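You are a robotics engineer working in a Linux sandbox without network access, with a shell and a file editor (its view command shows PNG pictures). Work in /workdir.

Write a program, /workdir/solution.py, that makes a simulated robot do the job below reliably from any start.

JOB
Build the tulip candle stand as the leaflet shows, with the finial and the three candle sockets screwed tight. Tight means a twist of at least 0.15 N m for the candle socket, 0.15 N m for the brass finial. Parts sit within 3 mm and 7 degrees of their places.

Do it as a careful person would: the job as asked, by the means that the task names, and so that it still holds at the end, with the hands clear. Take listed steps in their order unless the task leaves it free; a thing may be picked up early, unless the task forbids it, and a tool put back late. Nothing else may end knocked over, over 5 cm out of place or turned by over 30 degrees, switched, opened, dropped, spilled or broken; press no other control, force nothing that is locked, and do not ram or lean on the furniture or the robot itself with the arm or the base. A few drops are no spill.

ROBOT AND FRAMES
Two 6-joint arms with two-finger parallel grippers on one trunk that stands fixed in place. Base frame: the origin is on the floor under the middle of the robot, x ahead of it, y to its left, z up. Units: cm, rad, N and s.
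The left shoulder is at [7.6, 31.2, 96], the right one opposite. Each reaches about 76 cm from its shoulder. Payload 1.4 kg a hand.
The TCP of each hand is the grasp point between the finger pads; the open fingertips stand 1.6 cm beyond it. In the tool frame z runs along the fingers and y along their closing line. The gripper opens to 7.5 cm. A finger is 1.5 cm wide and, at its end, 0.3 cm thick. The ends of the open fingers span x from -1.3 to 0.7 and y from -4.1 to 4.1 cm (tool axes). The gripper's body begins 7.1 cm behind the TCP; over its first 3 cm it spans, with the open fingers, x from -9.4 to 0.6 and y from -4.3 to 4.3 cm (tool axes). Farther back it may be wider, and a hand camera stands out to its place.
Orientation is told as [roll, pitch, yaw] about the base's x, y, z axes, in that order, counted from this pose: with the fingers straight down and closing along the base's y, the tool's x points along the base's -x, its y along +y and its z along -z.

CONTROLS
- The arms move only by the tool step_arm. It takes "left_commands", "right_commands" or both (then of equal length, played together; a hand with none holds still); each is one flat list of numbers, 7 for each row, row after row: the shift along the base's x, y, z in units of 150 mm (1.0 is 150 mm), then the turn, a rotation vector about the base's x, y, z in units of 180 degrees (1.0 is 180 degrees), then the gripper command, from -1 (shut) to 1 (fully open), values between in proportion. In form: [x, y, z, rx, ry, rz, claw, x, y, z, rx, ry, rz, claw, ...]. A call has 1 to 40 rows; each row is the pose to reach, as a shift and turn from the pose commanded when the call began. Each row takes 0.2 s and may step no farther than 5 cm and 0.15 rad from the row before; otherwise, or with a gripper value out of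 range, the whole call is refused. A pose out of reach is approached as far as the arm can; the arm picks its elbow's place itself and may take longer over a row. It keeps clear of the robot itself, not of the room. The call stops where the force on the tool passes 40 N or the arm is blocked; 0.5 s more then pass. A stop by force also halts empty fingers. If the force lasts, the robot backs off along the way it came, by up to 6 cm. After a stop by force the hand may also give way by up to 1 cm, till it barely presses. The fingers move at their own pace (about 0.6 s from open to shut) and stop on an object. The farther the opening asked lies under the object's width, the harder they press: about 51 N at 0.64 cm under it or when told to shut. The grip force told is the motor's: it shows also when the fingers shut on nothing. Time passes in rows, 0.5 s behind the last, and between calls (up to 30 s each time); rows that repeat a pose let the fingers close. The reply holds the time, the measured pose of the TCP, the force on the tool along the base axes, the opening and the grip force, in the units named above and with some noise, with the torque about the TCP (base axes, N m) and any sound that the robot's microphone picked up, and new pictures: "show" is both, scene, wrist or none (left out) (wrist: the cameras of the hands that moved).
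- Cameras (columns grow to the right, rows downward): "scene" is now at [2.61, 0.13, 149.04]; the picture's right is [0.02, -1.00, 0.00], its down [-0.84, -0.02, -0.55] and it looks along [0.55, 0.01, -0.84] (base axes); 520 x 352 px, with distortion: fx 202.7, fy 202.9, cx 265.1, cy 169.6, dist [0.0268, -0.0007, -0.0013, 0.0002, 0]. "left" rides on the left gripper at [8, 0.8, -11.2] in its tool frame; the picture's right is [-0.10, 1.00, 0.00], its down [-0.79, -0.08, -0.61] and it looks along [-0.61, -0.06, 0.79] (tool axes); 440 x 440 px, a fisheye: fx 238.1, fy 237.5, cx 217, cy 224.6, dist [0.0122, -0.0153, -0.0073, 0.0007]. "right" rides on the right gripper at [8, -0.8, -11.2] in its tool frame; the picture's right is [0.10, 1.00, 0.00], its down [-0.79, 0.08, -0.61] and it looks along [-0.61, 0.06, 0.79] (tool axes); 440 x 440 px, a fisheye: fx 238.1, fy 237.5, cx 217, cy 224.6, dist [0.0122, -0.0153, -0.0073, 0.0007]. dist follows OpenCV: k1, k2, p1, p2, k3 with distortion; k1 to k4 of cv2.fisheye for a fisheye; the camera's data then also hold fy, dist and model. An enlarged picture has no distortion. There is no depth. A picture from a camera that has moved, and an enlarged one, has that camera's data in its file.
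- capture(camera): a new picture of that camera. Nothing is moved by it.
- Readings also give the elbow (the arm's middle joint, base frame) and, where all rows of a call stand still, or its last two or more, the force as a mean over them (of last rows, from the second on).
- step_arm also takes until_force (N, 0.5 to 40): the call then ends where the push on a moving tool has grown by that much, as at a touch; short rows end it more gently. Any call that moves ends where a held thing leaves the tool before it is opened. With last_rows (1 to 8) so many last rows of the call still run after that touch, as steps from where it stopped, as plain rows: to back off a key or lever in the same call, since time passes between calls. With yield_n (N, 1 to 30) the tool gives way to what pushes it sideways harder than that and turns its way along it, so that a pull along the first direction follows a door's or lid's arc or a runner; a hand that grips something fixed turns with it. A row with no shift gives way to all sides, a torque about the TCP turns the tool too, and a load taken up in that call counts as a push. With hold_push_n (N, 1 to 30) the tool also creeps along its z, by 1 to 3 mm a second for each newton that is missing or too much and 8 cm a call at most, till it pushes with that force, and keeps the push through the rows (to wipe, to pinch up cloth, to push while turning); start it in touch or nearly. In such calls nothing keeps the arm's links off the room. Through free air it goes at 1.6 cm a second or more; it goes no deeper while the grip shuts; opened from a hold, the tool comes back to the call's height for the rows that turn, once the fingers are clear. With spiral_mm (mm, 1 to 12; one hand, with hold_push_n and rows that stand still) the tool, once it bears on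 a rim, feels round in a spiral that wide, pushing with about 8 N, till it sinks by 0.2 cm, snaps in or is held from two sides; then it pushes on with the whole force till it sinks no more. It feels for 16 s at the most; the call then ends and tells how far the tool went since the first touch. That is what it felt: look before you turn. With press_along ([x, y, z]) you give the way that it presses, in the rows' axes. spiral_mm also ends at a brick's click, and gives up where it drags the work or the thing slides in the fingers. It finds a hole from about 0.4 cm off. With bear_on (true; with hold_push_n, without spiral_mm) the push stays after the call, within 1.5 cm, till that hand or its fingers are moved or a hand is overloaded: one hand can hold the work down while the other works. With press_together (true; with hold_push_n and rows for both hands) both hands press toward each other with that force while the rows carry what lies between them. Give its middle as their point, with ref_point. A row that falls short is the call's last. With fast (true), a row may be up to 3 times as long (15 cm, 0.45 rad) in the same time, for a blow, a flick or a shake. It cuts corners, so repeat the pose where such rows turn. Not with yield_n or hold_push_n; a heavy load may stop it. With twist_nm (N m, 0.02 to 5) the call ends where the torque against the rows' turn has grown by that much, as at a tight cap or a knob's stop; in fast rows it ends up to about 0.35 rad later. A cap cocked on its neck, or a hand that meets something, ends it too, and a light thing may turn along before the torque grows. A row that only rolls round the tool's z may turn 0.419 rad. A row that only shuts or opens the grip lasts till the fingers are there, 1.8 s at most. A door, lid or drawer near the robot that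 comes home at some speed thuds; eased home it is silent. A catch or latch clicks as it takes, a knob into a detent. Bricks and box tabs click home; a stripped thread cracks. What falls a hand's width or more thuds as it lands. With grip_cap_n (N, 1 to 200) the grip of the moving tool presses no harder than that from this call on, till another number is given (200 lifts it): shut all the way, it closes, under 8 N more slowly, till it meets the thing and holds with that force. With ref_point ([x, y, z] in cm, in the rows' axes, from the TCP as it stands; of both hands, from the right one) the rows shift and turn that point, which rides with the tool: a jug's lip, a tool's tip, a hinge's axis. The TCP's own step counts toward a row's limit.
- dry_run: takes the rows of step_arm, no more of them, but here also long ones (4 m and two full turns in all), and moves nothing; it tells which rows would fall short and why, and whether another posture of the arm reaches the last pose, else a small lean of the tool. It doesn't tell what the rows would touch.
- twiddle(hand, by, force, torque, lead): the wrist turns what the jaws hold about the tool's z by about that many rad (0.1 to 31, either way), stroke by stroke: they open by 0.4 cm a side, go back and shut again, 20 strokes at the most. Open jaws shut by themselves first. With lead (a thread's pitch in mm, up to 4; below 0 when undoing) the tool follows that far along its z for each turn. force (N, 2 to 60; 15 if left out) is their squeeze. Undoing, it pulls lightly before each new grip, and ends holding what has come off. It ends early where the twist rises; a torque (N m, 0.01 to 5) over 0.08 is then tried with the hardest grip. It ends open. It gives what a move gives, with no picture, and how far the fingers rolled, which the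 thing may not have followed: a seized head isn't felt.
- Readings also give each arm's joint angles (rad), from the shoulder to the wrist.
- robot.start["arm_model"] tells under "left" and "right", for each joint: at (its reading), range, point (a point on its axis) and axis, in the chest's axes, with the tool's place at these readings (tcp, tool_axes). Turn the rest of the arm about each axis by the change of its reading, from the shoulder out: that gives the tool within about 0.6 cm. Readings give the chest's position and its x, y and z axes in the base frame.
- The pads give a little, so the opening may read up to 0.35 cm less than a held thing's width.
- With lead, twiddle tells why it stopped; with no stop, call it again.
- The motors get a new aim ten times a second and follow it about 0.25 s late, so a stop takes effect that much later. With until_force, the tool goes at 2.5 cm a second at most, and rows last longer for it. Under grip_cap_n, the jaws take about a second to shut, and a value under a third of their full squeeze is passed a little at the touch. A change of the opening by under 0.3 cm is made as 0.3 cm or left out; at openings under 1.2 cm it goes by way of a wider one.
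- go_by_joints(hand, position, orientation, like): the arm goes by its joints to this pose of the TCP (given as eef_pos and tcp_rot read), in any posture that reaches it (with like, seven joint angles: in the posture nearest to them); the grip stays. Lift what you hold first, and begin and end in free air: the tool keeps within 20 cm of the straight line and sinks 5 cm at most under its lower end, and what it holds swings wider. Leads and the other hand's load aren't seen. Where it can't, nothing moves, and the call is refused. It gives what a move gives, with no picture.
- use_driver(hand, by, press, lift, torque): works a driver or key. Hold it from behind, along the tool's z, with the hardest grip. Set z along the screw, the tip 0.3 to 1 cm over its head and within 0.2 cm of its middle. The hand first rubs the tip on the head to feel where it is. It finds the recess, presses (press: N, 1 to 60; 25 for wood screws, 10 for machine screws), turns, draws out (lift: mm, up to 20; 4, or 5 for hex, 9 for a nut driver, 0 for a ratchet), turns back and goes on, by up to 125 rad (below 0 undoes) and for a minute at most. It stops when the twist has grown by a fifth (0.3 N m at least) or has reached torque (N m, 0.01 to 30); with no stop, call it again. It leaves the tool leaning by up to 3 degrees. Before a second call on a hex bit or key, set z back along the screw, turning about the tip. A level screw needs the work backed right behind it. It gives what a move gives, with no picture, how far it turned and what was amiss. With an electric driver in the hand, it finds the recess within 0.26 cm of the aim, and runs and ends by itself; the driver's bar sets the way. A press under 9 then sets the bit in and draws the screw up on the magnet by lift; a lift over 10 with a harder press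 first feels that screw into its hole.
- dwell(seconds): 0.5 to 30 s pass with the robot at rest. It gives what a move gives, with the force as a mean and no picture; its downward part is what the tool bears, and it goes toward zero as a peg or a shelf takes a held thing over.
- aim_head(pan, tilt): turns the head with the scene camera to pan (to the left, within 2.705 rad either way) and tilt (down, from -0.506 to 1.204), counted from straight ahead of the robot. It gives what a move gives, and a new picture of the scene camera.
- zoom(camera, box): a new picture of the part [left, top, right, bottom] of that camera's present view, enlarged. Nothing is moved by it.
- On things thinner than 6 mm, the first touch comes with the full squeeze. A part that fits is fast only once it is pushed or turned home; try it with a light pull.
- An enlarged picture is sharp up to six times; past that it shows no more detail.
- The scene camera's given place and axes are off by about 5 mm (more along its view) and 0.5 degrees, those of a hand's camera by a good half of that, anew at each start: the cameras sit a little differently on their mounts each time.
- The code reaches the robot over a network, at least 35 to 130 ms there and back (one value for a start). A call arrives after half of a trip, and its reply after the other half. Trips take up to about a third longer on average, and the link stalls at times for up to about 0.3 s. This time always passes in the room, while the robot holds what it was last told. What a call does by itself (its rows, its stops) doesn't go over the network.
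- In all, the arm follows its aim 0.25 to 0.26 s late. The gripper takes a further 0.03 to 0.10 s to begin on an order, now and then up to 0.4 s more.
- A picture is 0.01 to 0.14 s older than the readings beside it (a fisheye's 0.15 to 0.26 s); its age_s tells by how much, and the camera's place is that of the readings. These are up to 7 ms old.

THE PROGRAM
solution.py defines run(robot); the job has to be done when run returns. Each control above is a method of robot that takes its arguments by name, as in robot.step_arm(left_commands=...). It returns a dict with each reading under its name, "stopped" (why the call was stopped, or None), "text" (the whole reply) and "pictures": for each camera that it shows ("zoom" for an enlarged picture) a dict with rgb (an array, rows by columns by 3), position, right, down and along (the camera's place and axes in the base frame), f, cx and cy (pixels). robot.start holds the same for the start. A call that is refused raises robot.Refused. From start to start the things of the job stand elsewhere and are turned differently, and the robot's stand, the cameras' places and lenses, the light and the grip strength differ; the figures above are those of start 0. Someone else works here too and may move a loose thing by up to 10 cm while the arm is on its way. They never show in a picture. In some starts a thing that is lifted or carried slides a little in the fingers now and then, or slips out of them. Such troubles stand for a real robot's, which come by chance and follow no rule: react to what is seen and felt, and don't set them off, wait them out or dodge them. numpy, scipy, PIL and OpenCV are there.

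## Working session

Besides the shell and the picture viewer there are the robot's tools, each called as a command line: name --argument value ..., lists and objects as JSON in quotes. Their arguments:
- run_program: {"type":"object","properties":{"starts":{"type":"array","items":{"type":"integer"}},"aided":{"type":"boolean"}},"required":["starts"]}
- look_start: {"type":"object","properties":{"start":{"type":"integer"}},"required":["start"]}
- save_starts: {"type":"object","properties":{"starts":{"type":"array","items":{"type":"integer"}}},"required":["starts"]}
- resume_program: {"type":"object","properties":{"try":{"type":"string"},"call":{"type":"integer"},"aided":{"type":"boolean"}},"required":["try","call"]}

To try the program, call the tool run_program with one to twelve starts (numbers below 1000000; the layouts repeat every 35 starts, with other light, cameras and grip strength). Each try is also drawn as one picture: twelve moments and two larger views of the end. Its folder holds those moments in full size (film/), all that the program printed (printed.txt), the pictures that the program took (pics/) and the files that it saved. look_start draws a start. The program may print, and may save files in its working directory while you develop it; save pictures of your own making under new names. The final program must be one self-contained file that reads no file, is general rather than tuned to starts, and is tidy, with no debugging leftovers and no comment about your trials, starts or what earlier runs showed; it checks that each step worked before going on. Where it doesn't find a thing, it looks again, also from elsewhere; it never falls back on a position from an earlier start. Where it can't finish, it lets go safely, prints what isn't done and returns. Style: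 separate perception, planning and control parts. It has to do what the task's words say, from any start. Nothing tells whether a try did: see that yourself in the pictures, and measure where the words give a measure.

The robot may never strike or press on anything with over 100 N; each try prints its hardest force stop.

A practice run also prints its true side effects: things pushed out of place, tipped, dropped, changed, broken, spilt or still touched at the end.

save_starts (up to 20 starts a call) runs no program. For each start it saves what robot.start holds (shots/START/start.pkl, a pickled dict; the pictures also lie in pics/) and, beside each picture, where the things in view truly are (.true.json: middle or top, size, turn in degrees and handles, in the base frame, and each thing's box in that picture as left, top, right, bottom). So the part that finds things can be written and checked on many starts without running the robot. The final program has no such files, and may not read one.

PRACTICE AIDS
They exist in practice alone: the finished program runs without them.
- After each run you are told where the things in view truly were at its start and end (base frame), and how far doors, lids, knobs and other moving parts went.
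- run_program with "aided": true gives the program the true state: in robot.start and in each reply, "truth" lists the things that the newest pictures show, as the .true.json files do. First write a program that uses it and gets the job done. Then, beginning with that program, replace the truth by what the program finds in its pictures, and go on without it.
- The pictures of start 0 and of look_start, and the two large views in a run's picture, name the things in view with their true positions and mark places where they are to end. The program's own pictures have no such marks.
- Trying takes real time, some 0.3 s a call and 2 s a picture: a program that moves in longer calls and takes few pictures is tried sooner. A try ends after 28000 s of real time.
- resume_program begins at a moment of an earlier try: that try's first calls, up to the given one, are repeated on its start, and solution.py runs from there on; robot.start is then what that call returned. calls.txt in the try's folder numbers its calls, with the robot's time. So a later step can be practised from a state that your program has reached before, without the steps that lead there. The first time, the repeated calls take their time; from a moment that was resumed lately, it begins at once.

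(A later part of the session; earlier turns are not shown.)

```bash
cd /workdir && cat src/40_eyes* src/37_find*
```

```text
# =====================================================================================
# Perception: looking at the parts
# =====================================================================================

CLEAR = 0.33


class Part(Frame):
    """A part of the stand. Its parent is the table, the hand that holds it or the part that it sits on."""

    def __init__(self, kind, table):
        super().__init__(table, np.eye(4), np.zeros(6), kind.stored)
        self.kind, self.seat, self.rest, self.rivals = kind, None, np.eye(4), []

    @property
    def yaw(self):
        """The azimuth that tells how the part is turned; a round part that stands has none."""
        return azimuth_of(self.at[:3, 2]) if is_lying(self.at) else azimuth_of(self.at[:3, 0]) * (not self.kind.round)

    @property
    def middle(self):
        return apply(self.at, self.kind.middle)

    def slips(self, amounts):
        """Twists of the held part, from rows of how far it slides along the pads, swings between them and spins."""
        axes = self.local[:3, :3]
        grip = axes @ self.kind.grip_point
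        turns = np.outer(amounts[:, 2], Y) + np.outer(amounts[:, 3] * (not self.kind.round), axes[:, 2])
        return np.c_[amounts[:, :2] @ (X, Z) + grip - Rotation.from_rotvec(turns).apply(grip), turns]

    def big_slips(self, count=7000):
        """Many twists by which the held part may have slipped, from small to large; half of them slide far down."""
        random = np.random.default_rng(0)
        twists = self.slips(random.laplace(size=(count, 4)) * (0.25, 0.25, 5 * DEG, 6 * DEG))
        slides = random.uniform(0, self.kind.height - self.kind.tip_height, count // 2)
        twists[::2, :3] -= np.outer(slides, self.parent.at[2, :3])
        return twists

    def allow_slip(self, shift, angle):
        """Lets the held part have slipped a little."""
        twists = self.slips(np.diag([shift, shift, angle, angle]))
        self.loosen(np.r_[0, 0.01, 0, np.array([0.3, 0.1, 0.3]) * DEG])
        self.estimate.cov[self.block, self.block] += twists.T @ twists

    def centre_in_hand(self):
        """Takes into account that the pads hold the gripped axis midway between them and along their faces."""
        for _ in range(2):
            local = self.local
            reach, axis = local[:3, :3] @ self.kind.grip_point, local[:3, 2]
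            rows = np.zeros((2, len(self.estimate.mean)))
            rows[0, self.block] = lever(reach)[1] / 0.025
            rows[1, self.block] = np.r_[0, 0, 0, np.cross(axis, Y)] / (0.7 * DEG)
            self.estimate.correct(np.array([(local[1, 3] + reach[1]) / 0.025, axis[1] / (0.7 * DEG)]), rows)


class Seat:
    """Where a kind of part belongs on another part, and how far above that it begins to enter."""

    def __init__(self, kind, parent, local, entry):
        self.kind, self.parent, self.local, self.entry = kind, parent, local, entry
        self.part, self.done = None, False

    @property
    def at(self):
        return self.parent.at @ self.local

    def miss(self, part):
        """The twist by which a part is off this seat, in the seat's axes; a round part has no turn to be off by."""
        relative = inv(self.at) @ part.at
        turn = turn_between(Z, relative[:3, 2]) if part.kind.round else relative[:3, :3]
        return np.r_[relative[:3, 3], rotvec(turn)]

    def holds(self, part, rise=0.0):
        """Whether a part is seen to sit here, at most a rise too high."""
        miss = self.miss(part)
        return np.hypot(*miss[:2]) < 0.32 and miss[2] < rise + 0.28 and np.linalg.norm(miss[3:]) < 6 * DEG

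    def fill(self, part):
        if part is not None:
            part.seat = self
        elif self.part is not None:
            self.part.seat, self.done = None, False
        self.part = part


class Eyes:
    """The cameras, and what has been seen with them."""

    def __init__(self, link, estimate, arms):
        self.link, self.estimate, self.arms = link, estimate, arms
        self.table = Frame(Anchor(estimate), upright((0, 0, 74.0)), spread(0, 0.02, 0.4, 0))
        self.lens = link.robot.start['pictures']['scene']
        self.camera = Frame(Anchor(estimate, camera_pose(self.lens)), np.eye(4), spread(0.6, 0.7, 0.9))
        self.parts, self.holders, self.doubts, self.background = [], [], [], []
        self.lost = [Part(kind, self.table) for kinds in LOOK_ALIKES for kind in kinds for _ in range(kind.count)]
        self.foot, self.overview, self.layout = self.lost[0], None, None

    @property
    def level(self):
        return self.table.at[2, 3]

    @property
    def stand(self):
        """The foot and what is mounted on it."""
        return [part for part in self.parts if part is self.foot or part.seat]

    @property
    def loose(self):
        return [part for part in self.parts if part.parent is self.table and part is not self.foot]

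    def near(self, point, radius):
        """The parts at rest that reach into a ball."""
        return [part for part in self.parts
                if part.parent not in self.arms and np.linalg.norm(part.middle - point) < radius + part.kind.size]

    def picture(self, arm, data):
        if not arm:
            self.camera.parent.at = camera_pose(data)
        return Picture(data, (arm or self).camera)

    def whole(self, arm):
        """A picture by an arm's camera or, with None, by the head's."""
        name = arm.side if arm else 'scene'
        return self.picture(arm, self.link.call('capture', camera=name)['pictures'][name])

    def zoom(self, arm, centre, radius):
        """An enlarged picture round a point."""
        owner = arm or self
        whole = Lens(owner.lens, owner.camera)
        pixel = whole.project(centre)[0]
        half = max(radius * whole.focal[0] / np.linalg.norm(centre - owner.camera.at[:3, 3]), whole.size[1] / 12)
        half = np.minimum(half * whole.size / whole.size[1], whole.size / 2)
        pixel = np.clip(pixel, half, whole.size - half)
        box = [int(round(v)) for v in (*(pixel - half), *(pixel + half))]
        return self.picture(arm, self.link.call('zoom', camera=arm.side if arm else 'scene', box=box)['pictures']['zoom'])

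    def fit(self, pictures, bodies):
        """Fits bodies to pictures: first all that is at rest as a whole, then the hands, their loads and the rest one by one."""
        riding = [body for body in bodies if body in self.arms or body.parent in self.arms]
        resting = [body for body in bodies if body not in riding]
        groups = [resting] + [[body] for body in riding + resting * (len(resting) > 1)]
        return Fit(self.estimate, pictures, bodies, [*self.arms, *self.parts]).run(groups)

    def look(self, arms, centre, radius):
        """Takes a picture round a point with the arm at work, and one with an arm that watches, and fits what is there.

        Where the watcher's picture does not fit, its pose is sought more widely; if that fails too it is left out.
        """
        bodies = [arms[0], *filter(None, [arms[0].held]), *self.near(centre, radius)]
        pictures = [self.zoom(arm, centre, radius) for arm in arms]
        for doubt in (0, 0.5) * (len(arms) - 1):
            arms[1].loosen(doubt)
            fit = self.fit(pictures, bodies)
            if fit.support(bodies[1:], pictures[1:]) > CLEAR:
                return fit
            fit.undo()
        return self.fit(pictures[:1], bodies)

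    def turn_head(self, pan, tilt):
        self.overview = self.picture(None, self.link.call('aim_head', pan=pan, tilt=tilt)['pictures']['scene'])
        self.background = []

    def map_trays(self):
        """Maps the trays, and tells whether both are in view."""
        outlines = Layout.floors(self.overview, self.level)
        if len(outlines) == 2:
            self.layout = Layout(outlines)
        return len(outlines) == 2

    def table_pictures(self):
        """The head's pictures of the middle of the table and of the trays."""
        return [self.zoom(None, np.r_[place, self.level + 3], 20) for place in self.layout.places]

    def remember(self):
        """Notes how the table looks while all is in order, so that a part that falls later shows as a change."""
        if not self.lost and all(lean_of(part.at) < 6 * DEG for part in self.loose):
            self.background = self.table_pictures()

    def lose(self, part):
        """Gives up what is known of a part's place."""
        if part.seat:
            part.seat.fill(None)
        self.parts.remove(part)
        self.lost.append(part)

    def doubt(self, part):
        """Notes that a part was not seen where and as it had seemed to be."""
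        self.doubts.append((part.kind, part.at))

    def doubted(self, thing):
        """How often that has happened where a part or a match is."""
        return sum(kind is thing.kind and is_lying(at) == is_lying(thing.at) and np.linalg.norm((at - thing.at)[:2, 3]) < 1.5
                   for kind, at in self.doubts)

    def trust(self, match):
        return match.score * 0.6 ** self.doubted(match)

    def adopt(self, part, match):
        """Takes a lost part to rest on the table or a tray, where the line of sight to a match comes down."""
        at, camera = match.at, match.camera
        if part is self.foot:
            at = at @ upright((0, 0, 0), THIRD * round(wrap(part.yaw - azimuth_of(at[:3, 0])) / THIRD))
        sight = at[:3, 3] - camera.at[:3, 3]
        keep = np.diag([1.0, 1, 0, 0, 0, 1])
        keep[:2, 2] = -sight[:2] / sight[2]
        part.put(camera, inv(camera.at) @ at, np.zeros(6))
        part.attach(self.table, match.spread(), keep)
        part.nominal[2, 3] = self.layout.ground(at[:3, 3]) + match.rest[2, 3]
        part.rest, part.shape = match.rest, match.shape
        self.lost.remove(part)
        self.parts.append(part)

    def find(self, views, kinds):
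        """Gives the lost parts of some look-alike kinds those free places that, all in all, match them best.

        Each view is a picture, and a mask of where in it a part may have fallen.
        """
        lost, matches, places = [part for part in self.lost if part.kind in kinds], [], []
        for kind, (picture, stirred) in product(dict.fromkeys(part.kind for part in lost), views):
            free, ground = uncovered(picture, self.parts), (self.layout, self.level)
            matches += search(picture, free, kind, kind.rests, kind.stored, *ground)
            matches += search(picture, free * stirred, kind, kind.rests + kind.falls, kind.shape, *ground, 0.15)
        for match in sorted(matches, key=self.trust, reverse=True):
            if all(gap_between(match, other) > (-0.3 if other.kind in kinds else -2.5) for other in self.loose):
                place = next((place for place in places if gap_between(match, place[0]) < -0.3), None)
                (places if place is None else place).append([match] if place is None else match)
        options = [[[match for match in place if match.kind is part.kind] for place in places] for part in lost]
        scores = np.array([[self.trust(rivals[0]) if rivals else 0 for rivals in row] for row in options])
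        for i, j in zip(*linear_sum_assignment(scores.reshape(len(lost), len(places)), maximize=True)):
            if rivals := options[i][j]:
                self.adopt(lost[i], rivals[0])
                standing = [match for match in rivals if not is_lying(match.at)]
                lost[i].rivals = distinct(standing[:1] + rivals, 7) if self.background and lost[i] is not self.foot else []

    def search_all(self, views):
        """Searches views by one camera for the lost parts, and keeps those whose edges bear them out."""
        known = list(self.parts)
        for kinds in LOOK_ALIKES:
            self.find(views, kinds)
        found = [part for part in self.parts if part not in known]
        fit = self.fit([picture for picture, _ in views], found)
        for part in found:
            if fit.support([part]) < (0.2 if part.rivals else CLEAR):
                self.doubt(part)
                self.lose(part)

    def search_with(self, arm):
        """Searches all that an arm's camera sees."""
        picture = self.whole(arm)
        tint = sum(picture.tints[name] for name in {part.kind.tint for part in self.lost})
        self.search_all([(picture, cv2.blur(tint, (5, 5)) > cv2.blur(tint, (41, 41)) + 0.15)])

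    def examine(self, part, pictures):
        """Settles in which of the ways that it seemed to a part rests, flat or propped up, from close pictures."""
        before, trials = self.estimate.save(), []
        for match, propped in product(part.rivals, (False, True)):
            self.estimate.restore(before)
            part.put(self.table, inv(self.table.at) @ match.at, match.spread(propped))
            part.shape = match.shape
            support = self.fit(pictures, [part]).support([part])
            trials.append((support - 0.05 * propped, match, part.nominal, self.estimate.save()))
        support, match, part.nominal, state = max(trials, key=lambda trial: trial[0])
        self.estimate.restore(state if support > CLEAR else before)
        part.rest, part.shape, part.rivals = match.rest, match.shape, []
        if support <= CLEAR:
            self.doubt(part)
            self.lose(part)

    def find_stand(self, picture):
        """Finds the stand again, which may have been pushed or turned; a bare foot that does not show is given up."""
        before, nominal, trials = self.estimate.save(), self.foot.nominal, []
        for turn in sorted(range(-56, 57, 8), key=abs):
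            self.estimate.restore(before)
            self.foot.nominal = nominal @ upright((0, 0, 0), turn * DEG)
            self.foot.loosen(spread(4, 0, 0, 3))
            trials.append((self.fit([picture], self.stand).support(self.stand), self.foot.nominal, self.estimate.save()))
            if trials[-1][0] > 0.52:
                break
        support, self.foot.nominal, state = max(trials, key=lambda trial: trial[0])
        self.estimate.restore(state)
        if support < CLEAR:
            self.foot.nominal = nominal
            self.estimate.restore(before)
            if self.stand == [self.foot]:
                self.lose(self.foot)

    def survey(self):
        """Finds the stand and all loose parts with the head's camera.

        A part is kept if it is seen where it was: the more reason there is to think that it has moved, the more clearly.
        """
        pictures = self.table_pictures()
        changes = [picture.changes(earlier) for picture, earlier in zip(pictures, self.background or pictures)]
        if self.foot in self.parts:
            self.find_stand(pictures[0])
        fit = self.fit(pictures, self.loose)
        for part in self.loose:
            shown = np.array([1 - uncovered(picture, [part]) for picture in pictures])
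            reasons = self.doubted(part) + int(np.sum(shown * changes) > 0.2 * np.sum(shown))
            if reasons > 1 or fit.support([part]) < (0.15, 0.45)[reasons]:
                self.lose(part)
        self.search_all([(picture, cv2.dilate(change, np.ones((9, 9), np.uint8))) for picture, change in zip(pictures, changes)])
        self.background = self.background or pictures

    def check_round(self, arm, point):
        """Makes sure, with an arm's camera, that the loose parts round a point are still where they were."""
        picture = self.whole(arm)
        parts = [part for part in self.near(point, 14) if part in self.loose]
        fit = self.fit([picture], [arm, *parts])
        sightings = [fit.sighting(picture, part) for part in parts if not self.doubted(part)]
        gone = [s.body for s in sightings if len(s) > 0.3 * s.wanted and s.support() < 0.24]
        for part in gone:
            self.doubt(part)
        if gone:
            fit.undo()
            raise Trouble('the %s is not where it was' % gone[0].kind)

    def missing(self):
        """The glasses of the stand that the head's camera does not see on it."""
        self.foot.loosen(spread(0.5, 0, 0, 1))
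        fit = self.fit([self.zoom(None, self.foot.at[:3, 3] + 16 * Z, 15)], self.stand)
        return [part for part in self.stand if part.kind is GLASS and fit.support([part]) < CLEAR]

# =====================================================================================
# Perception: the table, and the search for parts on it
# =====================================================================================

class Layout:
    """A map of the trays, and of the stretch of table that they span."""

    CELL, CORNER, SIZE = 0.5, np.array([10.0, -80.0]), (160, 320)

    def __init__(self, outlines):
        self.outlines = sorted(outlines, key=lambda corners: -corners[:, 1].mean())
        self.trays = [corners.mean(axis=0) for corners in self.outlines]
        self.places = [np.mean(self.trays, axis=0), *self.trays]
        self.bounds = ConvexHull(np.vstack(outlines)).equations

    @classmethod
    def floors(cls, picture, level):
        """The corners of the two largest patches in a picture that look like the floors of trays."""
        cells = np.stack(np.meshgrid(*map(np.arange, cls.SIZE), indexing='ij'), axis=2).reshape(-1, 2)
        pixels = picture.project(np.c_[cls.CORNER + cls.CELL * cells, np.full(len(cells), level + 1.0)])
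        grey = (Picture.sample(picture.tints['tray'], pixels.reshape(*cls.SIZE, 2)) > 0.6).astype(np.uint8)
        grey = cv2.morphologyEx(grey, cv2.MORPH_OPEN, np.ones((2, 2), np.uint8))
        patches = cv2.findContours(grey, cv2.RETR_EXTERNAL, cv2.CHAIN_APPROX_SIMPLE)[0]
        boxes = [cv2.minAreaRect(patch) for patch in sorted(patches, key=cv2.contourArea, reverse=True)]
        floors = [cls.CORNER + cls.CELL * cv2.boxPoints(box)[:, ::-1] for box in boxes
                  if 18 < min(box[1]) * cls.CELL and max(box[1]) * cls.CELL < 42]
        return [corners for corners in floors if 28 < corners[:, 0].mean() < 66][:2]

    def on_tray(self, points):
        """How far points lie within the crest of a tray's rim; outside of it that is below zero."""
        gaps = []
        for middle, corners in zip(self.trays, self.outlines):
            sides = np.diff(corners[:3], axis=0)
            halves = (np.linalg.norm(sides, axis=1) + RIM_WIDTH) / 2
            gaps.append(box_gaps(np.abs((points[..., :2] - middle) @ unit(sides).T) - halves))
        return -np.minimum(*gaps)

    def within(self, points):
        """How far points lie within the stretch that the trays span."""
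        return -np.max(points[..., :2] @ self.bounds[:, :2].T + self.bounds[:, 2], axis=-1)

    def ground(self, points):
        """How high above the table a thing stands at these points."""
        return TRAY_FLOOR * ramp(self.on_tray(points), -1.0, 1.0)

    def room(self, points):
        """How far these points are from the trays and from where the table may end."""
        return np.minimum(-self.on_tray(points), self.within(points) + 2.7)


class Match:
    """A place where a picture seems to show a part of some kind in one of its ways to rest."""

    def __init__(self, camera, kind, shape, rest, place, score):
        self.camera, self.kind, self.shape, self.score = camera, kind, shape, score
        self.rest, self.at = rest, shifted(rest, place)

    def spread(self, propped=False):
        """How far the part may be from there, if it rests flat or else is propped up on something."""
        lying = is_lying(self.at)
        yaw = 0.1 if self.kind.round and not lying else 6
        return spread(0.7, 12, 0.8, 1.5 * yaw) if propped else spread(0.5, 2 if lying else 0.2, 0.1 if lying else 0.03, yaw)

    def differs(self, other):
        marks = np.array([(0, 0, 0), (0, 0, self.kind.height), self.kind.grip_point])
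        return self.shape is not other.shape or np.abs(apply(self.at, marks) - apply(other.at, marks)).max() > 0.9


def gap_between(one, other):
    """How far apart two parts or matches are, seen from above."""
    one, other = (thing.kind.cylinders(thing.at) for thing in (one, other))
    return np.min(cdist(one[:, :2], other[:, :2]) - one[:, 3:4] - other[:, 3])


def uncovered(picture, parts):
    """The pixels that none of these parts takes up."""
    mask = np.ones(picture.size[::-1], np.uint8)
    rim = np.array([heading(k * math.pi / 6) for k in range(12)])
    for part in parts:
        for x, y, radius, low, high in part.kind.bulk:
            corners = np.vstack([(x, y, z) + (radius + 0.25) * rim for z in (low, high + 0.25)])
            pixels = picture.project(apply(part.at, corners))
            if picture.inside(pixels, -100).all():
                cv2.fillConvexPoly(mask, cv2.convexHull(np.round(pixels).astype(np.int32)), 0)
    return mask


def distinct(matches, count):
    """The first few matches that differ from each other."""
    chosen = []
    for match in matches:
        if len(chosen) < count and all(match.differs(other) for other in chosen):
            chosen.append(match)
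    return chosen


def search(picture, mask, kind, rests, shape, layout, level, bonus=0.0):
    """The places on the table where a kind, resting in one of some ways, fits the edges and tints in a mask of a picture."""
    tint = cv2.blur(picture.tints[kind.tint], (5, 5)) * mask
    rows, columns = np.nonzero(tint[::2, ::2] > 0.3)
    seeds, eye = 2.0 * np.c_[columns, rows], picture.camera.at[:3, 3]
    found = []
    for rest in rests if len(seeds) else ():
        mark = apply(rest, kind.mark)
        spots = picture.on_level(seeds, level + TRAY_FLOOR + mark[2])
        spots = picture.on_level(seeds, level + layout.ground(spots - mark)[:, None] + mark[2])
        usable = np.flatnonzero((layout.within(spots - mark) > -14) & picture.inside(seeds))
        cells = np.floor(spots[usable, :2] / (0.11 * (eye[2] - level))).astype(int) @ (1000, 1)
        for cell in np.unique(cells):
            members = usable[cells == cell]
            centre = spots[members].mean(axis=0)
            sighting = Sighting(picture, Anchor(None, shifted(rest, centre - mark), shape), [], 50)
            if len(members) < 4 or sighting.framed < 0.9 * sighting.wanted or sighting.outline.sum() < 8:
                continue
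            shifts = seeds[members] - picture.project(centre)
            scores = sighting.edge_scores(sighting.pixels + shifts[:, None], 2) + 0.5 * sighting.contrast(kind.tint, shifts)
            found += [Match(picture.camera, kind, shape, rest, spots[members[i]] - mark, scores[i] + bonus)
                      for i in np.argsort(-scores)[:12:3] if scores[i] > kind.likeness * (1 - 2 * bonus)]
    return found
```

```bash
cd /workdir && cat src/35_fit* src/30_est*
```

```text
# =====================================================================================
# Perception: pictures, and the fit of shapes to the edges in them
# =====================================================================================

def camera_pose(data):
    return pose(data['position'], square_up(np.array([data['right'], data['down'], data['along']], float).T))


class Lens:
    """How a camera, given as a frame, maps points to pixels."""

    def __init__(self, data, camera):
        self.camera = camera
        self.size = np.array(data['rgb'].shape[1::-1])
        self.focal = np.array([data['f'], data.get('fy', data['f'])], float)
        self.centre = np.array([data['cx'], data['cy']], float)
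        self.model, self.dist = data.get('model'), data.get('dist')

    def lens(self, points):
        """Pixels of points given in the camera's axes."""
        if self.model == 'fisheye':
            off = np.maximum(np.hypot(points[:, 0], points[:, 1]), 1e-9)
            angle = np.arctan2(off, points[:, 2])
            square = np.minimum(angle, 1.2) ** 2
            gain = angle * (1 + sum(k * square ** (i + 1) for i, k in enumerate(self.dist))) / off
            return points[:, :2] * gain[:, None] * self.focal + self.centre
        flat = points[:, :2] / np.maximum(points[:, 2:], 1e-3)
        if self.model is not None:
            k1, k2, p1, p2, k3 = self.dist
            x, y = flat.T
            square = np.minimum(x * x + y * y, 4)
            flat = flat * (1 + square * (k1 + square * (k2 + square * k3)))[:, None] + np.c_[
                2 * p1 * x * y + p2 * (square + 2 * x * x), p1 * (square + 2 * y * y) + 2 * p2 * x * y]
        return flat * self.focal + self.centre

    def project(self, points):
        return self.lens(apply(inv(self.camera.at), np.atleast_2d(points)))

    def slopes(self, points):
        """Pixels of the points, and how they move with the points (n x 2 x 3)."""
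        nearby = self.project(np.vstack([points + 1e-3 * e for e in (0, X, Y, Z)])).reshape(4, -1, 2)
        return nearby[0], np.moveaxis(nearby[1:] - nearby[0], 0, 2) * 1e3

    def rays(self, pixels):
        """Directions of sight of pixels."""
        pixels = np.atleast_2d(pixels)
        flat = (pixels - self.centre) / self.focal

        def direction():
            if self.model != 'fisheye':
                return np.c_[flat, np.ones(len(flat))]
            angle = np.maximum(np.linalg.norm(flat, axis=1, keepdims=True), 1e-9)
            return np.c_[flat * np.sin(angle) / angle, np.cos(angle)]

        for _ in range(6):
            flat = flat + 0.9 * (pixels - self.lens(direction())) / self.focal
        return unit(direction() @ self.camera.at[:3, :3].T)

    def on_level(self, pixels, height):
        """Where the sight lines of pixels meet a level plane."""
        eye, rays = self.camera.at[:3, 3], self.rays(pixels)
        return eye + rays * ((height - eye[2]) / np.minimum(rays[:, 2:], -1e-3))

    def inside(self, pixels, margin=3):
        within = np.all((pixels > margin) & (pixels < self.size - 1 - margin), axis=1)
        if self.model == 'fisheye':
            within &= np.linalg.norm((pixels - self.centre) / self.focal, axis=1) < 1.0
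        return within


class Picture(Lens):
    """One picture, with the edges in it."""

    BINS = 8

    def __init__(self, data, camera):
        super().__init__(data, camera)
        self.rgb = np.ascontiguousarray(data['rgb'])
        tone = cv2.GaussianBlur(np.sqrt(self.rgb.astype(np.float32) + 12), (0, 0), 0.9)
        self.slope = [cv2.Sobel(tone, cv2.CV_32F, *order, ksize=3) / 8 for order in ((1, 0), (0, 1))]
        self.grain = max(0.02, float(np.percentile(np.sqrt(sum(g ** 2 for g in self.slope).sum(axis=2)), 30)))
        self.maps = {}

    @staticmethod
    def sample(image, pixels):
        shape = pixels.shape[:-1]
        flat = pixels.reshape(shape[0], -1, 2).astype(np.float32)
        values = cv2.remap(image, flat, None, cv2.INTER_LINEAR, borderMode=cv2.BORDER_REPLICATE)
        return values.reshape(shape + image.shape[2:])

    @cached_property
    def tints(self):
        """How much each pixel has the colour of each material, with the table's wood as the reference."""
        red, green, blue = cv2.split(np.log(cv2.GaussianBlur(self.rgb.astype(np.float32), (0, 0), 0.7) + 10))
        light = green - np.percentile(green, 92)
        warmth = red - blue
        warmth = warmth - np.percentile(warmth[light > -0.35], 75)
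        ruby, pale = ramp(red - green, 0.45, 0.7), ramp(light, -0.9, -0.5)
        tints = {'ruby': ruby, 'brass': ramp(warmth + 1.3 * np.maximum(light + 0.03, 0), 0.15, 0.4) * (1 - ruby),
                 'wax': pale * np.exp(-((warmth + 0.08) / 0.11) ** 2),
                 'tray': ramp(light, -1.3, -1.0) * ramp(-warmth, 0.15, 0.23)}
        return {name: tint.astype(np.float32) for name, tint in tints.items()}

    def changes(self, earlier):
        """The pixels where something has come or gone since an earlier picture from the same place."""
        grid = np.stack(np.meshgrid(*map(np.arange, self.size)), axis=2).reshape(-1, 2)
        pixels = earlier.project(self.camera.at[:3, 3] + self.rays(grid)).reshape(*self.size[::-1], 2)
        now, then = (np.log(cv2.GaussianBlur(rgb.astype(np.float32), (0, 0), 1.5) + 20)
                     for rgb in (self.rgb, self.sample(earlier.rgb, pixels)))
        return (np.abs(now - then - cv2.blur(now - then, (81, 81))).max(axis=2) > 0.15).astype(np.uint8)

    def salience(self, strength):
        return strength ** 2 / (strength ** 2 + (2.5 * self.grain + 0.08) ** 2)

    def edges_across(self, pixels, normals, reach, keep=5):
        """For each pixel the edges that cross its normal within reach: their offsets and their worth."""
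        steps = np.arange(-math.ceil(reach) - 1, math.ceil(reach) + 2)
        tangents = normals[:, ::-1] * (-1, 1)
        grid = (pixels[:, None, None] + steps[None, :, None, None] * normals[:, None, None]
                + np.array([-1.5, 0, 1.5])[None, None, :, None] * tangents[:, None, None])
        gx, gy = (self.sample(g, grid).mean(axis=2) for g in self.slope)
        across = np.linalg.norm(gx * normals[:, None, :1] + gy * normals[:, None, 1:], axis=2)
        along = np.linalg.norm(gx * tangents[:, None, :1] + gy * tangents[:, None, 1:], axis=2)
        before, here, after = across[:, :-2], across[:, 1:-1], across[:, 2:]
        square_on = (here ** 2 / (here ** 2 + along[:, 1:-1] ** 2 + 1e-9)) ** 5
        worth = self.salience(here) * square_on * (0.6 + 0.4 * here / (across.max(axis=1, keepdims=True) + 1e-9))
        worth = worth * ((here > before) & (here >= after))
        offsets = steps[1:-1] + np.clip(0.5 * (after - before) / np.maximum(2 * here - before - after, 1e-6), -1, 1)
        best = np.argsort(-worth, axis=1)[:, :keep]
        return np.take_along_axis(offsets, best, 1), np.take_along_axis(worth, best, 1)

    def edge_maps(self, slack):
        """For each direction, how much more edge lies within slack pixels than is usual thereabouts."""
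        if slack not in self.maps:
            gx, gy = self.slope
            xx, yy, xy = (gx * gx).sum(axis=2), (gy * gy).sum(axis=2), (gx * gy).sum(axis=2)
            size, angle = np.sqrt(xx + yy), 0.5 * np.arctan2(2 * xy, xx - yy)
            ridge = self.salience(size) * (size >= 0.8 * cv2.dilate(size, np.ones((3, 3), np.uint8)))
            maps = []
            for k in range(self.BINS):
                one = (ridge * np.cos(angle - k * math.pi / self.BINS) ** 12).astype(np.float32)
                one = cv2.dilate(one, cv2.getStructuringElement(cv2.MORPH_ELLIPSE, (2 * slack - 1,) * 2))
                one = cv2.GaussianBlur(one, (0, 0), 0.4 + 0.4 * slack)
                maps.append(one - 0.6 * cv2.blur(one, (10 * slack + 11,) * 2))
            self.maps[slack] = np.array(maps)
        return self.maps[slack]


class Sighting:
    """The edge points of one body that one picture should show."""

    def __init__(self, picture, body, blockers, most=500):
        self.picture, self.body = picture, body
        at, eye = body.at, picture.camera.at[:3, 3]
        points, tangents, outward, outline, shows, colour = body.shape.edges(apply(inv(at), eye))
        index = np.flatnonzero(shows & picture.inside(picture.project(apply(at, points))))
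        self.wanted, self.framed = np.count_nonzero(shows), len(index)
        spacing = body.shape.spacing * max(1.0, len(index) / (2 * most))
        if len(index) > 2 * most:
            index = index[np.linspace(0, len(index) - 1, 2 * most).astype(int)]
        lifted = apply(at, points + 0.03 * outward)
        for other in dict.fromkeys([body, *blockers]):
            back = inv(other.at)
            index = index[~other.shape.hides(apply(back, eye), apply(back, lifted[index]))]
        pixels, slope = picture.slopes(apply(at, points[index]))
        along = np.einsum('nij,nj->ni', slope, tangents[index] @ at[:3, :3].T)
        normals = unit(along)[:, ::-1] * (-1, 1)
        outward = np.einsum('nij,nj->ni', slope, outward[index] @ at[:3, :3].T)
        self.normals = normals * np.where(np.sum(normals * outward, axis=1, keepdims=True) < 0, -1, 1)
        self.points, self.pixels = points[index], pixels
        self.outline, self.colour = outline[index], colour[index]
        self.weights = np.where(self.outline, 1.0, 0.6) * np.minimum(np.linalg.norm(along, axis=1) * spacing / 3, 1)
        self.scale = float(np.median(np.linalg.norm(slope, axis=2))) if len(index) else 1.0
        self.offsets = self.worth = None

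    def __len__(self):
        return len(self.points)

    def search(self, reach):
        self.offsets, self.worth = self.picture.edges_across(self.pixels, self.normals, reach)

    def misses(self, pixels, tolerance):
        """How far the likeliest edge lies from each point, and how much it counts."""
        gaps = self.offsets - np.sum((pixels - self.pixels) * self.normals, axis=1, keepdims=True)
        likely = self.worth / (1 + (gaps / tolerance) ** 2) ** 2
        best = np.argmax(likely, axis=1)[:, None]
        return np.take_along_axis(gaps, best, 1)[:, 0], np.take_along_axis(likely, best, 1)[:, 0]

    def support(self, tolerance=2.5):
        """The share of the expected edges that the picture does show."""
        if len(self) < 6:
            return 0.0
        self.search(2 * tolerance)
        return float(np.sum(self.misses(self.pixels, tolerance)[1] * self.weights) / np.sum(self.weights))

    def edge_scores(self, pixels, slack):
        """For each of some sets of pixels that the points might take, how much edge of the right direction lies there."""
        picture = self.picture
        x, y = np.moveaxis(np.clip(np.round(pixels), 0, picture.size - 1).astype(int), 2, 0)
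        bins = np.round(np.arctan2(*self.normals.T[::-1]) / math.pi * picture.BINS).astype(int) % picture.BINS
        return picture.edge_maps(slack)[bins, y, x] @ self.weights / self.weights.sum()

    def contrast(self, tint, shifts):
        """How much more of a tint lies just inside the outline than just outside, for each shift in pixels."""
        pixels, step = self.pixels[self.outline] + shifts[:, None], 2 * self.normals[self.outline]
        tint = self.picture.tints[tint]
        return np.mean(Picture.sample(tint, pixels - step) - Picture.sample(tint, pixels + step), axis=1)

    def motion(self):
        """Present pixels of the points, their slopes by the body's twist, and that twist's by the estimate."""
        body, camera = self.body.at, self.picture.camera.at
        points = apply(body, self.points)
        pixels, slope = self.picture.slopes(points)
        by_twist = np.concatenate([slope, np.cross((points - body[:3, 3])[:, None], slope)], 2)
        return pixels, by_twist, self.body.slope() - lever(body[:3, 3] - camera[:3, 3]) @ self.picture.camera.slope()

    def doubt(self):
        """By how many pixels the points are uncertain."""
        _, by_twist, rows = self.motion()
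        cov = rows @ self.body.estimate.cov @ rows.T
        return math.sqrt(max(0.0, np.mean(np.sum(by_twist @ cov * by_twist, axis=(1, 2)))))


class Fit:
    """Corrects the estimate until the bodies' edges lie on those in the pictures."""

    def __init__(self, estimate, pictures, bodies, blockers):
        self.estimate, self.pictures, self.bodies, self.blockers = estimate, pictures, bodies, blockers
        self.prior = estimate.save()

    def sighting(self, picture, body, most=400):
        return Sighting(picture, body, self.blockers, most)

    def undo(self):
        self.estimate.restore(self.prior)

    @staticmethod
    def condensed(errors, by_twist, rows):
        """The same least-squares term in six rows."""
        basis, triangle = np.linalg.qr(by_twist)
        return basis.T @ errors, triangle @ rows

    def step(self, terms, prior):
        if terms:
            errors, rows = zip(*terms)
            self.estimate.correct(np.concatenate(errors), np.vstack(rows), prior)

    def refine(self, tolerances=(5, 3, 2, 1.5), views=None, prior=None):
        views = views or [(picture, body) for picture in self.pictures for body in self.bodies]
        for tolerance in tolerances:
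            sightings = [s for s in (self.sighting(*view) for view in views) if len(s) >= 6]
            views = [(s.picture, s.body) for s in sightings]
            for s in sightings:
                s.search(2 * tolerance + 1)
            for _ in range(3):
                terms = []
                for s in sightings:
                    pixels, by_twist, rows = s.motion()
                    gaps, likely = s.misses(pixels, tolerance)
                    share = min(1.0, 100 / np.sum(s.weights))
                    noise = math.hypot(0.5 * tolerance, s.body.shape.error * s.scale)
                    weight = np.sqrt(likely * s.weights * share) / noise
                    across = np.einsum('ni,nij->nj', s.normals, by_twist)
                    terms.append(self.condensed(-gaps * weight, across * weight[:, None], rows))
                self.step(terms, prior or self.prior)
        return self

    def slide(self, picture, bodies, reach, turns=(0.0,), scales=(1.0,)):
        """Finds where in the picture, within reach pixels, the bodies' edges fit best, and moves them there."""
        sightings = [s for s in (self.sighting(picture, body, 200) for body in bodies) if len(s) >= 6]
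        if not sightings:
            return self
        pixels = np.vstack([s.pixels for s in sightings])
        normals = np.vstack([s.normals for s in sightings])
        weights = np.concatenate([s.weights for s in sightings])
        middle, best = pixels.mean(axis=0), (-np.inf, None)
        slack = 2 if np.ptp(pixels, axis=0).max() < 220 else 3
        span = int(reach) // slack * slack
        margin = span + 40
        maps = np.pad(picture.edge_maps(slack), ((0, 0), (margin, margin), (margin, margin)))
        steps = np.arange(-span, span + 1, slack)
        nearness = 1 - 0.15 * np.add.outer(steps ** 2, steps ** 2) / max(span, 1) ** 2
        for turn in turns:
            bins = np.round((np.arctan2(normals[:, 1], normals[:, 0]) + turn) / math.pi * picture.BINS).astype(int)
            for scale in scales:
                matrix = scale * rot(Z * turn)[:2, :2]
                moved = np.clip(np.round((pixels - middle) @ matrix.T + middle), -39, picture.size + 38)
                total = 0
                for (x, y), k, weight in zip(moved.astype(int) + margin, bins % picture.BINS, weights):
                    total = total + weight * maps[k, y - span:y + span + 1:slack, x - span:x + span + 1:slack]
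                total = total * nearness
                row, column = np.unravel_index(np.argmax(total), total.shape)
                if total[row, column] > best[0]:
                    best = total[row, column], (matrix, np.array([steps[column], steps[row]]))
        matrix, shift = best[1]
        before = self.estimate.save()
        for _ in range(3):
            terms = []
            for s in sightings:
                now, by_twist, rows = s.motion()
                weight = math.sqrt(3 / len(pixels)) / slack
                errors = now - ((s.pixels - middle) @ matrix.T + middle + shift)
                terms.append(self.condensed(errors.ravel() * weight, by_twist.reshape(-1, 6) * weight, rows))
            self.step(terms, before)
        return self

    def seek(self, picture, bodies):
        """Finds bodies, all together, in a picture in which they are too uncertain to be refined at once."""
        sightings = [s for s in (self.sighting(picture, body, 150) for body in bodies) if len(s) >= 12]
        doubt = np.median([s.doubt() for s in sightings]) if sightings else 0
        if doubt > 2:
            bodies, pixels = [s.body for s in sightings], np.vstack([s.pixels for s in sightings])
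            warp = min(0.03, 0.5 * doubt / np.sqrt(np.sum(pixels.var(axis=0))))
            wide = doubt > 10
            self.slide(picture, bodies, min(3 * doubt + 4, 150), (0, -warp, warp) if wide else (0.0,),
                       (1, 1 - 1.5 * warp, 1 + 1.5 * warp) if wide else (1.0,))
            self.refine((5, 3), [(picture, body) for body in bodies], self.estimate.save())

    def run(self, groups):
        """Finds group after group of bodies in each picture, then fits them all together."""
        for picture in self.pictures:
            for group in groups:
                self.seek(picture, group)
        return self.refine()

    def promising(self, body, twists, count=5):
        """Those few of many twists of a body, from where it was expected, that put its edges nearest to edges in the pictures."""
        local = nudged(body.nominal, self.prior[0][body.block])
        scores, places = np.zeros(len(twists)), []
        for picture in self.pictures:
            sighting = self.sighting(picture, body, 60)
            turned = np.einsum('nij,mj->nmi', Rotation.from_rotvec(twists[:, 3:]).as_matrix(), sighting.points @ local[:3, :3].T)
            points = apply(body.parent.at, turned + (local[:3, 3] + twists[:, :3])[:, None])
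            if len(sighting):
                pixels = picture.project(points.reshape(-1, 3)).reshape(len(twists), -1, 2)
                scores += sighting.edge_scores(pixels, 3) * sighting.weights.sum()
                places.append(points)
        chosen = []
        while places and len(chosen) < count and np.isfinite(scores).any():
            chosen.append(np.argmax(scores))
            scores[np.linalg.norm(places[0] - places[0][chosen[-1]], axis=2).max(axis=1) < 0.35] = -np.inf
        return twists[chosen]

    def retry(self, body, twists):
        """Fits again from other starting poses of a body, and keeps what the pictures bear out best."""
        best = self.support([body]) + 0.03, self.estimate.save()
        views = [(picture, body) for picture in self.pictures]
        mean, cov = self.estimate.save()
        for twist in twists:
            start, wide, prior = mean.copy(), cov.copy(), self.prior[1].copy()
            start[body.block] = self.prior[0][body.block] + twist
            prior[body.block, body.block] += np.outer(twist, twist)
            wide[body.block, body.block] += prior[body.block, body.block]
            self.estimate.restore((start, wide))
            self.refine((8, 5, 3), views, (start, wide))
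            if self.support([body]) > best[0] - 0.05:
                self.refine((3, 2, 1.5), prior=(self.prior[0], prior))
                best = max(best, (self.support([body]), self.estimate.save()), key=lambda option: option[0])
        self.estimate.restore(best[1])
        return self

    def support(self, bodies, pictures=None):
        """The share of some bodies' expected edges that the pictures show."""
        sightings = [self.sighting(picture, body) for picture in pictures or self.pictures for body in bodies]
        return sum(s.support() * len(s) for s in sightings) / max(sum(len(s) for s in sightings), 1)

# =====================================================================================
# Perception: one joint estimate of where the cameras, the hands and the parts are
# =====================================================================================

def spread(shift, lean, height=None, yaw=None):
    """Standard deviations of a pose, from centimetres and degrees."""
    return np.array([shift, shift, shift if height is None else height,
                     lean * DEG, lean * DEG, (lean if yaw is None else yaw) * DEG])


class Estimate:
    """A Gaussian over all the small corrections that the frames need."""

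    def __init__(self):
        self.mean, self.cov = np.zeros(0), np.zeros((0, 0))

    def add(self, deviations):
        block = slice(len(self.mean), len(self.mean) + len(deviations))
        self.mean = np.r_[self.mean, np.zeros(len(deviations))]
        self.cov = block_diag(self.cov, np.diag(np.square(deviations)))
        return block

    def restart(self, block, deviations, rows=None):
        """Makes a block zero: a new unknown, or one that follows from the others by rows."""
        change = np.eye(len(self.mean))
        change[block] = 0 if rows is None else rows
        self.cov = change @ self.cov @ change.T
        self.mean = self.mean.copy()
        self.mean[block] = 0
        self.loosen(block, deviations)

    def loosen(self, block, deviations):
        self.cov = self.cov.copy()
        self.cov[block, block] += np.diag(np.square(deviations))

    def save(self):
        return self.mean, self.cov

    def restore(self, saved):
        self.mean, self.cov = saved

    def correct(self, errors, rows, prior=None):
        """One Gauss-Newton step that brings weighted errors, with their slopes, to terms with a prior."""
        mean, cov = prior or self.save()
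        information = rows.T @ rows
        pull = information @ (self.mean - mean) - rows.T @ errors
        cov = np.linalg.solve(np.eye(len(mean)) + cov @ information, cov)
        self.cov = (cov + cov.T) / 2
        self.mean = mean + self.cov @ pull


class Anchor:
    """A pose that is taken as given."""

    def __init__(self, estimate, at=None, shape=None):
        self.estimate, self.shape = estimate, shape
        self.at = np.eye(4) if at is None else at

    def slope(self):
        return np.zeros((6, len(self.estimate.mean)))


class Frame:
    """An uncertain pose relative to a parent; with a shape it is a body."""

    def __init__(self, parent, nominal, deviations, shape=None):
        self.estimate, self.parent, self.nominal, self.shape = parent.estimate, parent, nominal, shape
        self.block = self.estimate.add(deviations)

    @property
    def local(self):
        return nudged(self.nominal, self.estimate.mean[self.block])

    @property
    def at(self):
        return self.parent.at @ self.local

    def slope(self):
        """How the frame's twist, in the base's axes, depends on the estimate."""
        above = self.parent.at
        rows = lever(above[:3, :3] @ self.local[:3, 3]) @ self.parent.slope()
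        rows[:, self.block] += both(above[:3, :3])
        return rows

    def seen_from(self, other):
        """The pose in another frame, and its slope in that frame's axes."""
        here, there = self.at, other.at
        return inv(there) @ here, both(there[:3, :3].T) @ (self.slope() - lever(here[:3, 3] - there[:3, 3]) @ other.slope())

    def doubt(self, other):
        """Standard deviations of the pose in another frame."""
        rows = self.seen_from(other)[1]
        return np.sqrt(np.maximum(np.sum(rows @ self.estimate.cov * rows, axis=1), 0))

    def put(self, parent, nominal, deviations):
        """Forgets where the frame was."""
        self.parent, self.nominal = parent, nominal
        self.estimate.restart(self.block, deviations)

    def attach(self, parent, deviations, keep=np.eye(6)):
        """Lets the frame ride on another parent from where it is now; keep maps the doubt that it takes along."""
        nominal, rows = self.seen_from(parent)
        self.parent, self.nominal = parent, nominal
        self.estimate.restart(self.block, deviations, keep @ rows)

    def loosen(self, deviations):
        self.estimate.loosen(self.block, deviations)
```

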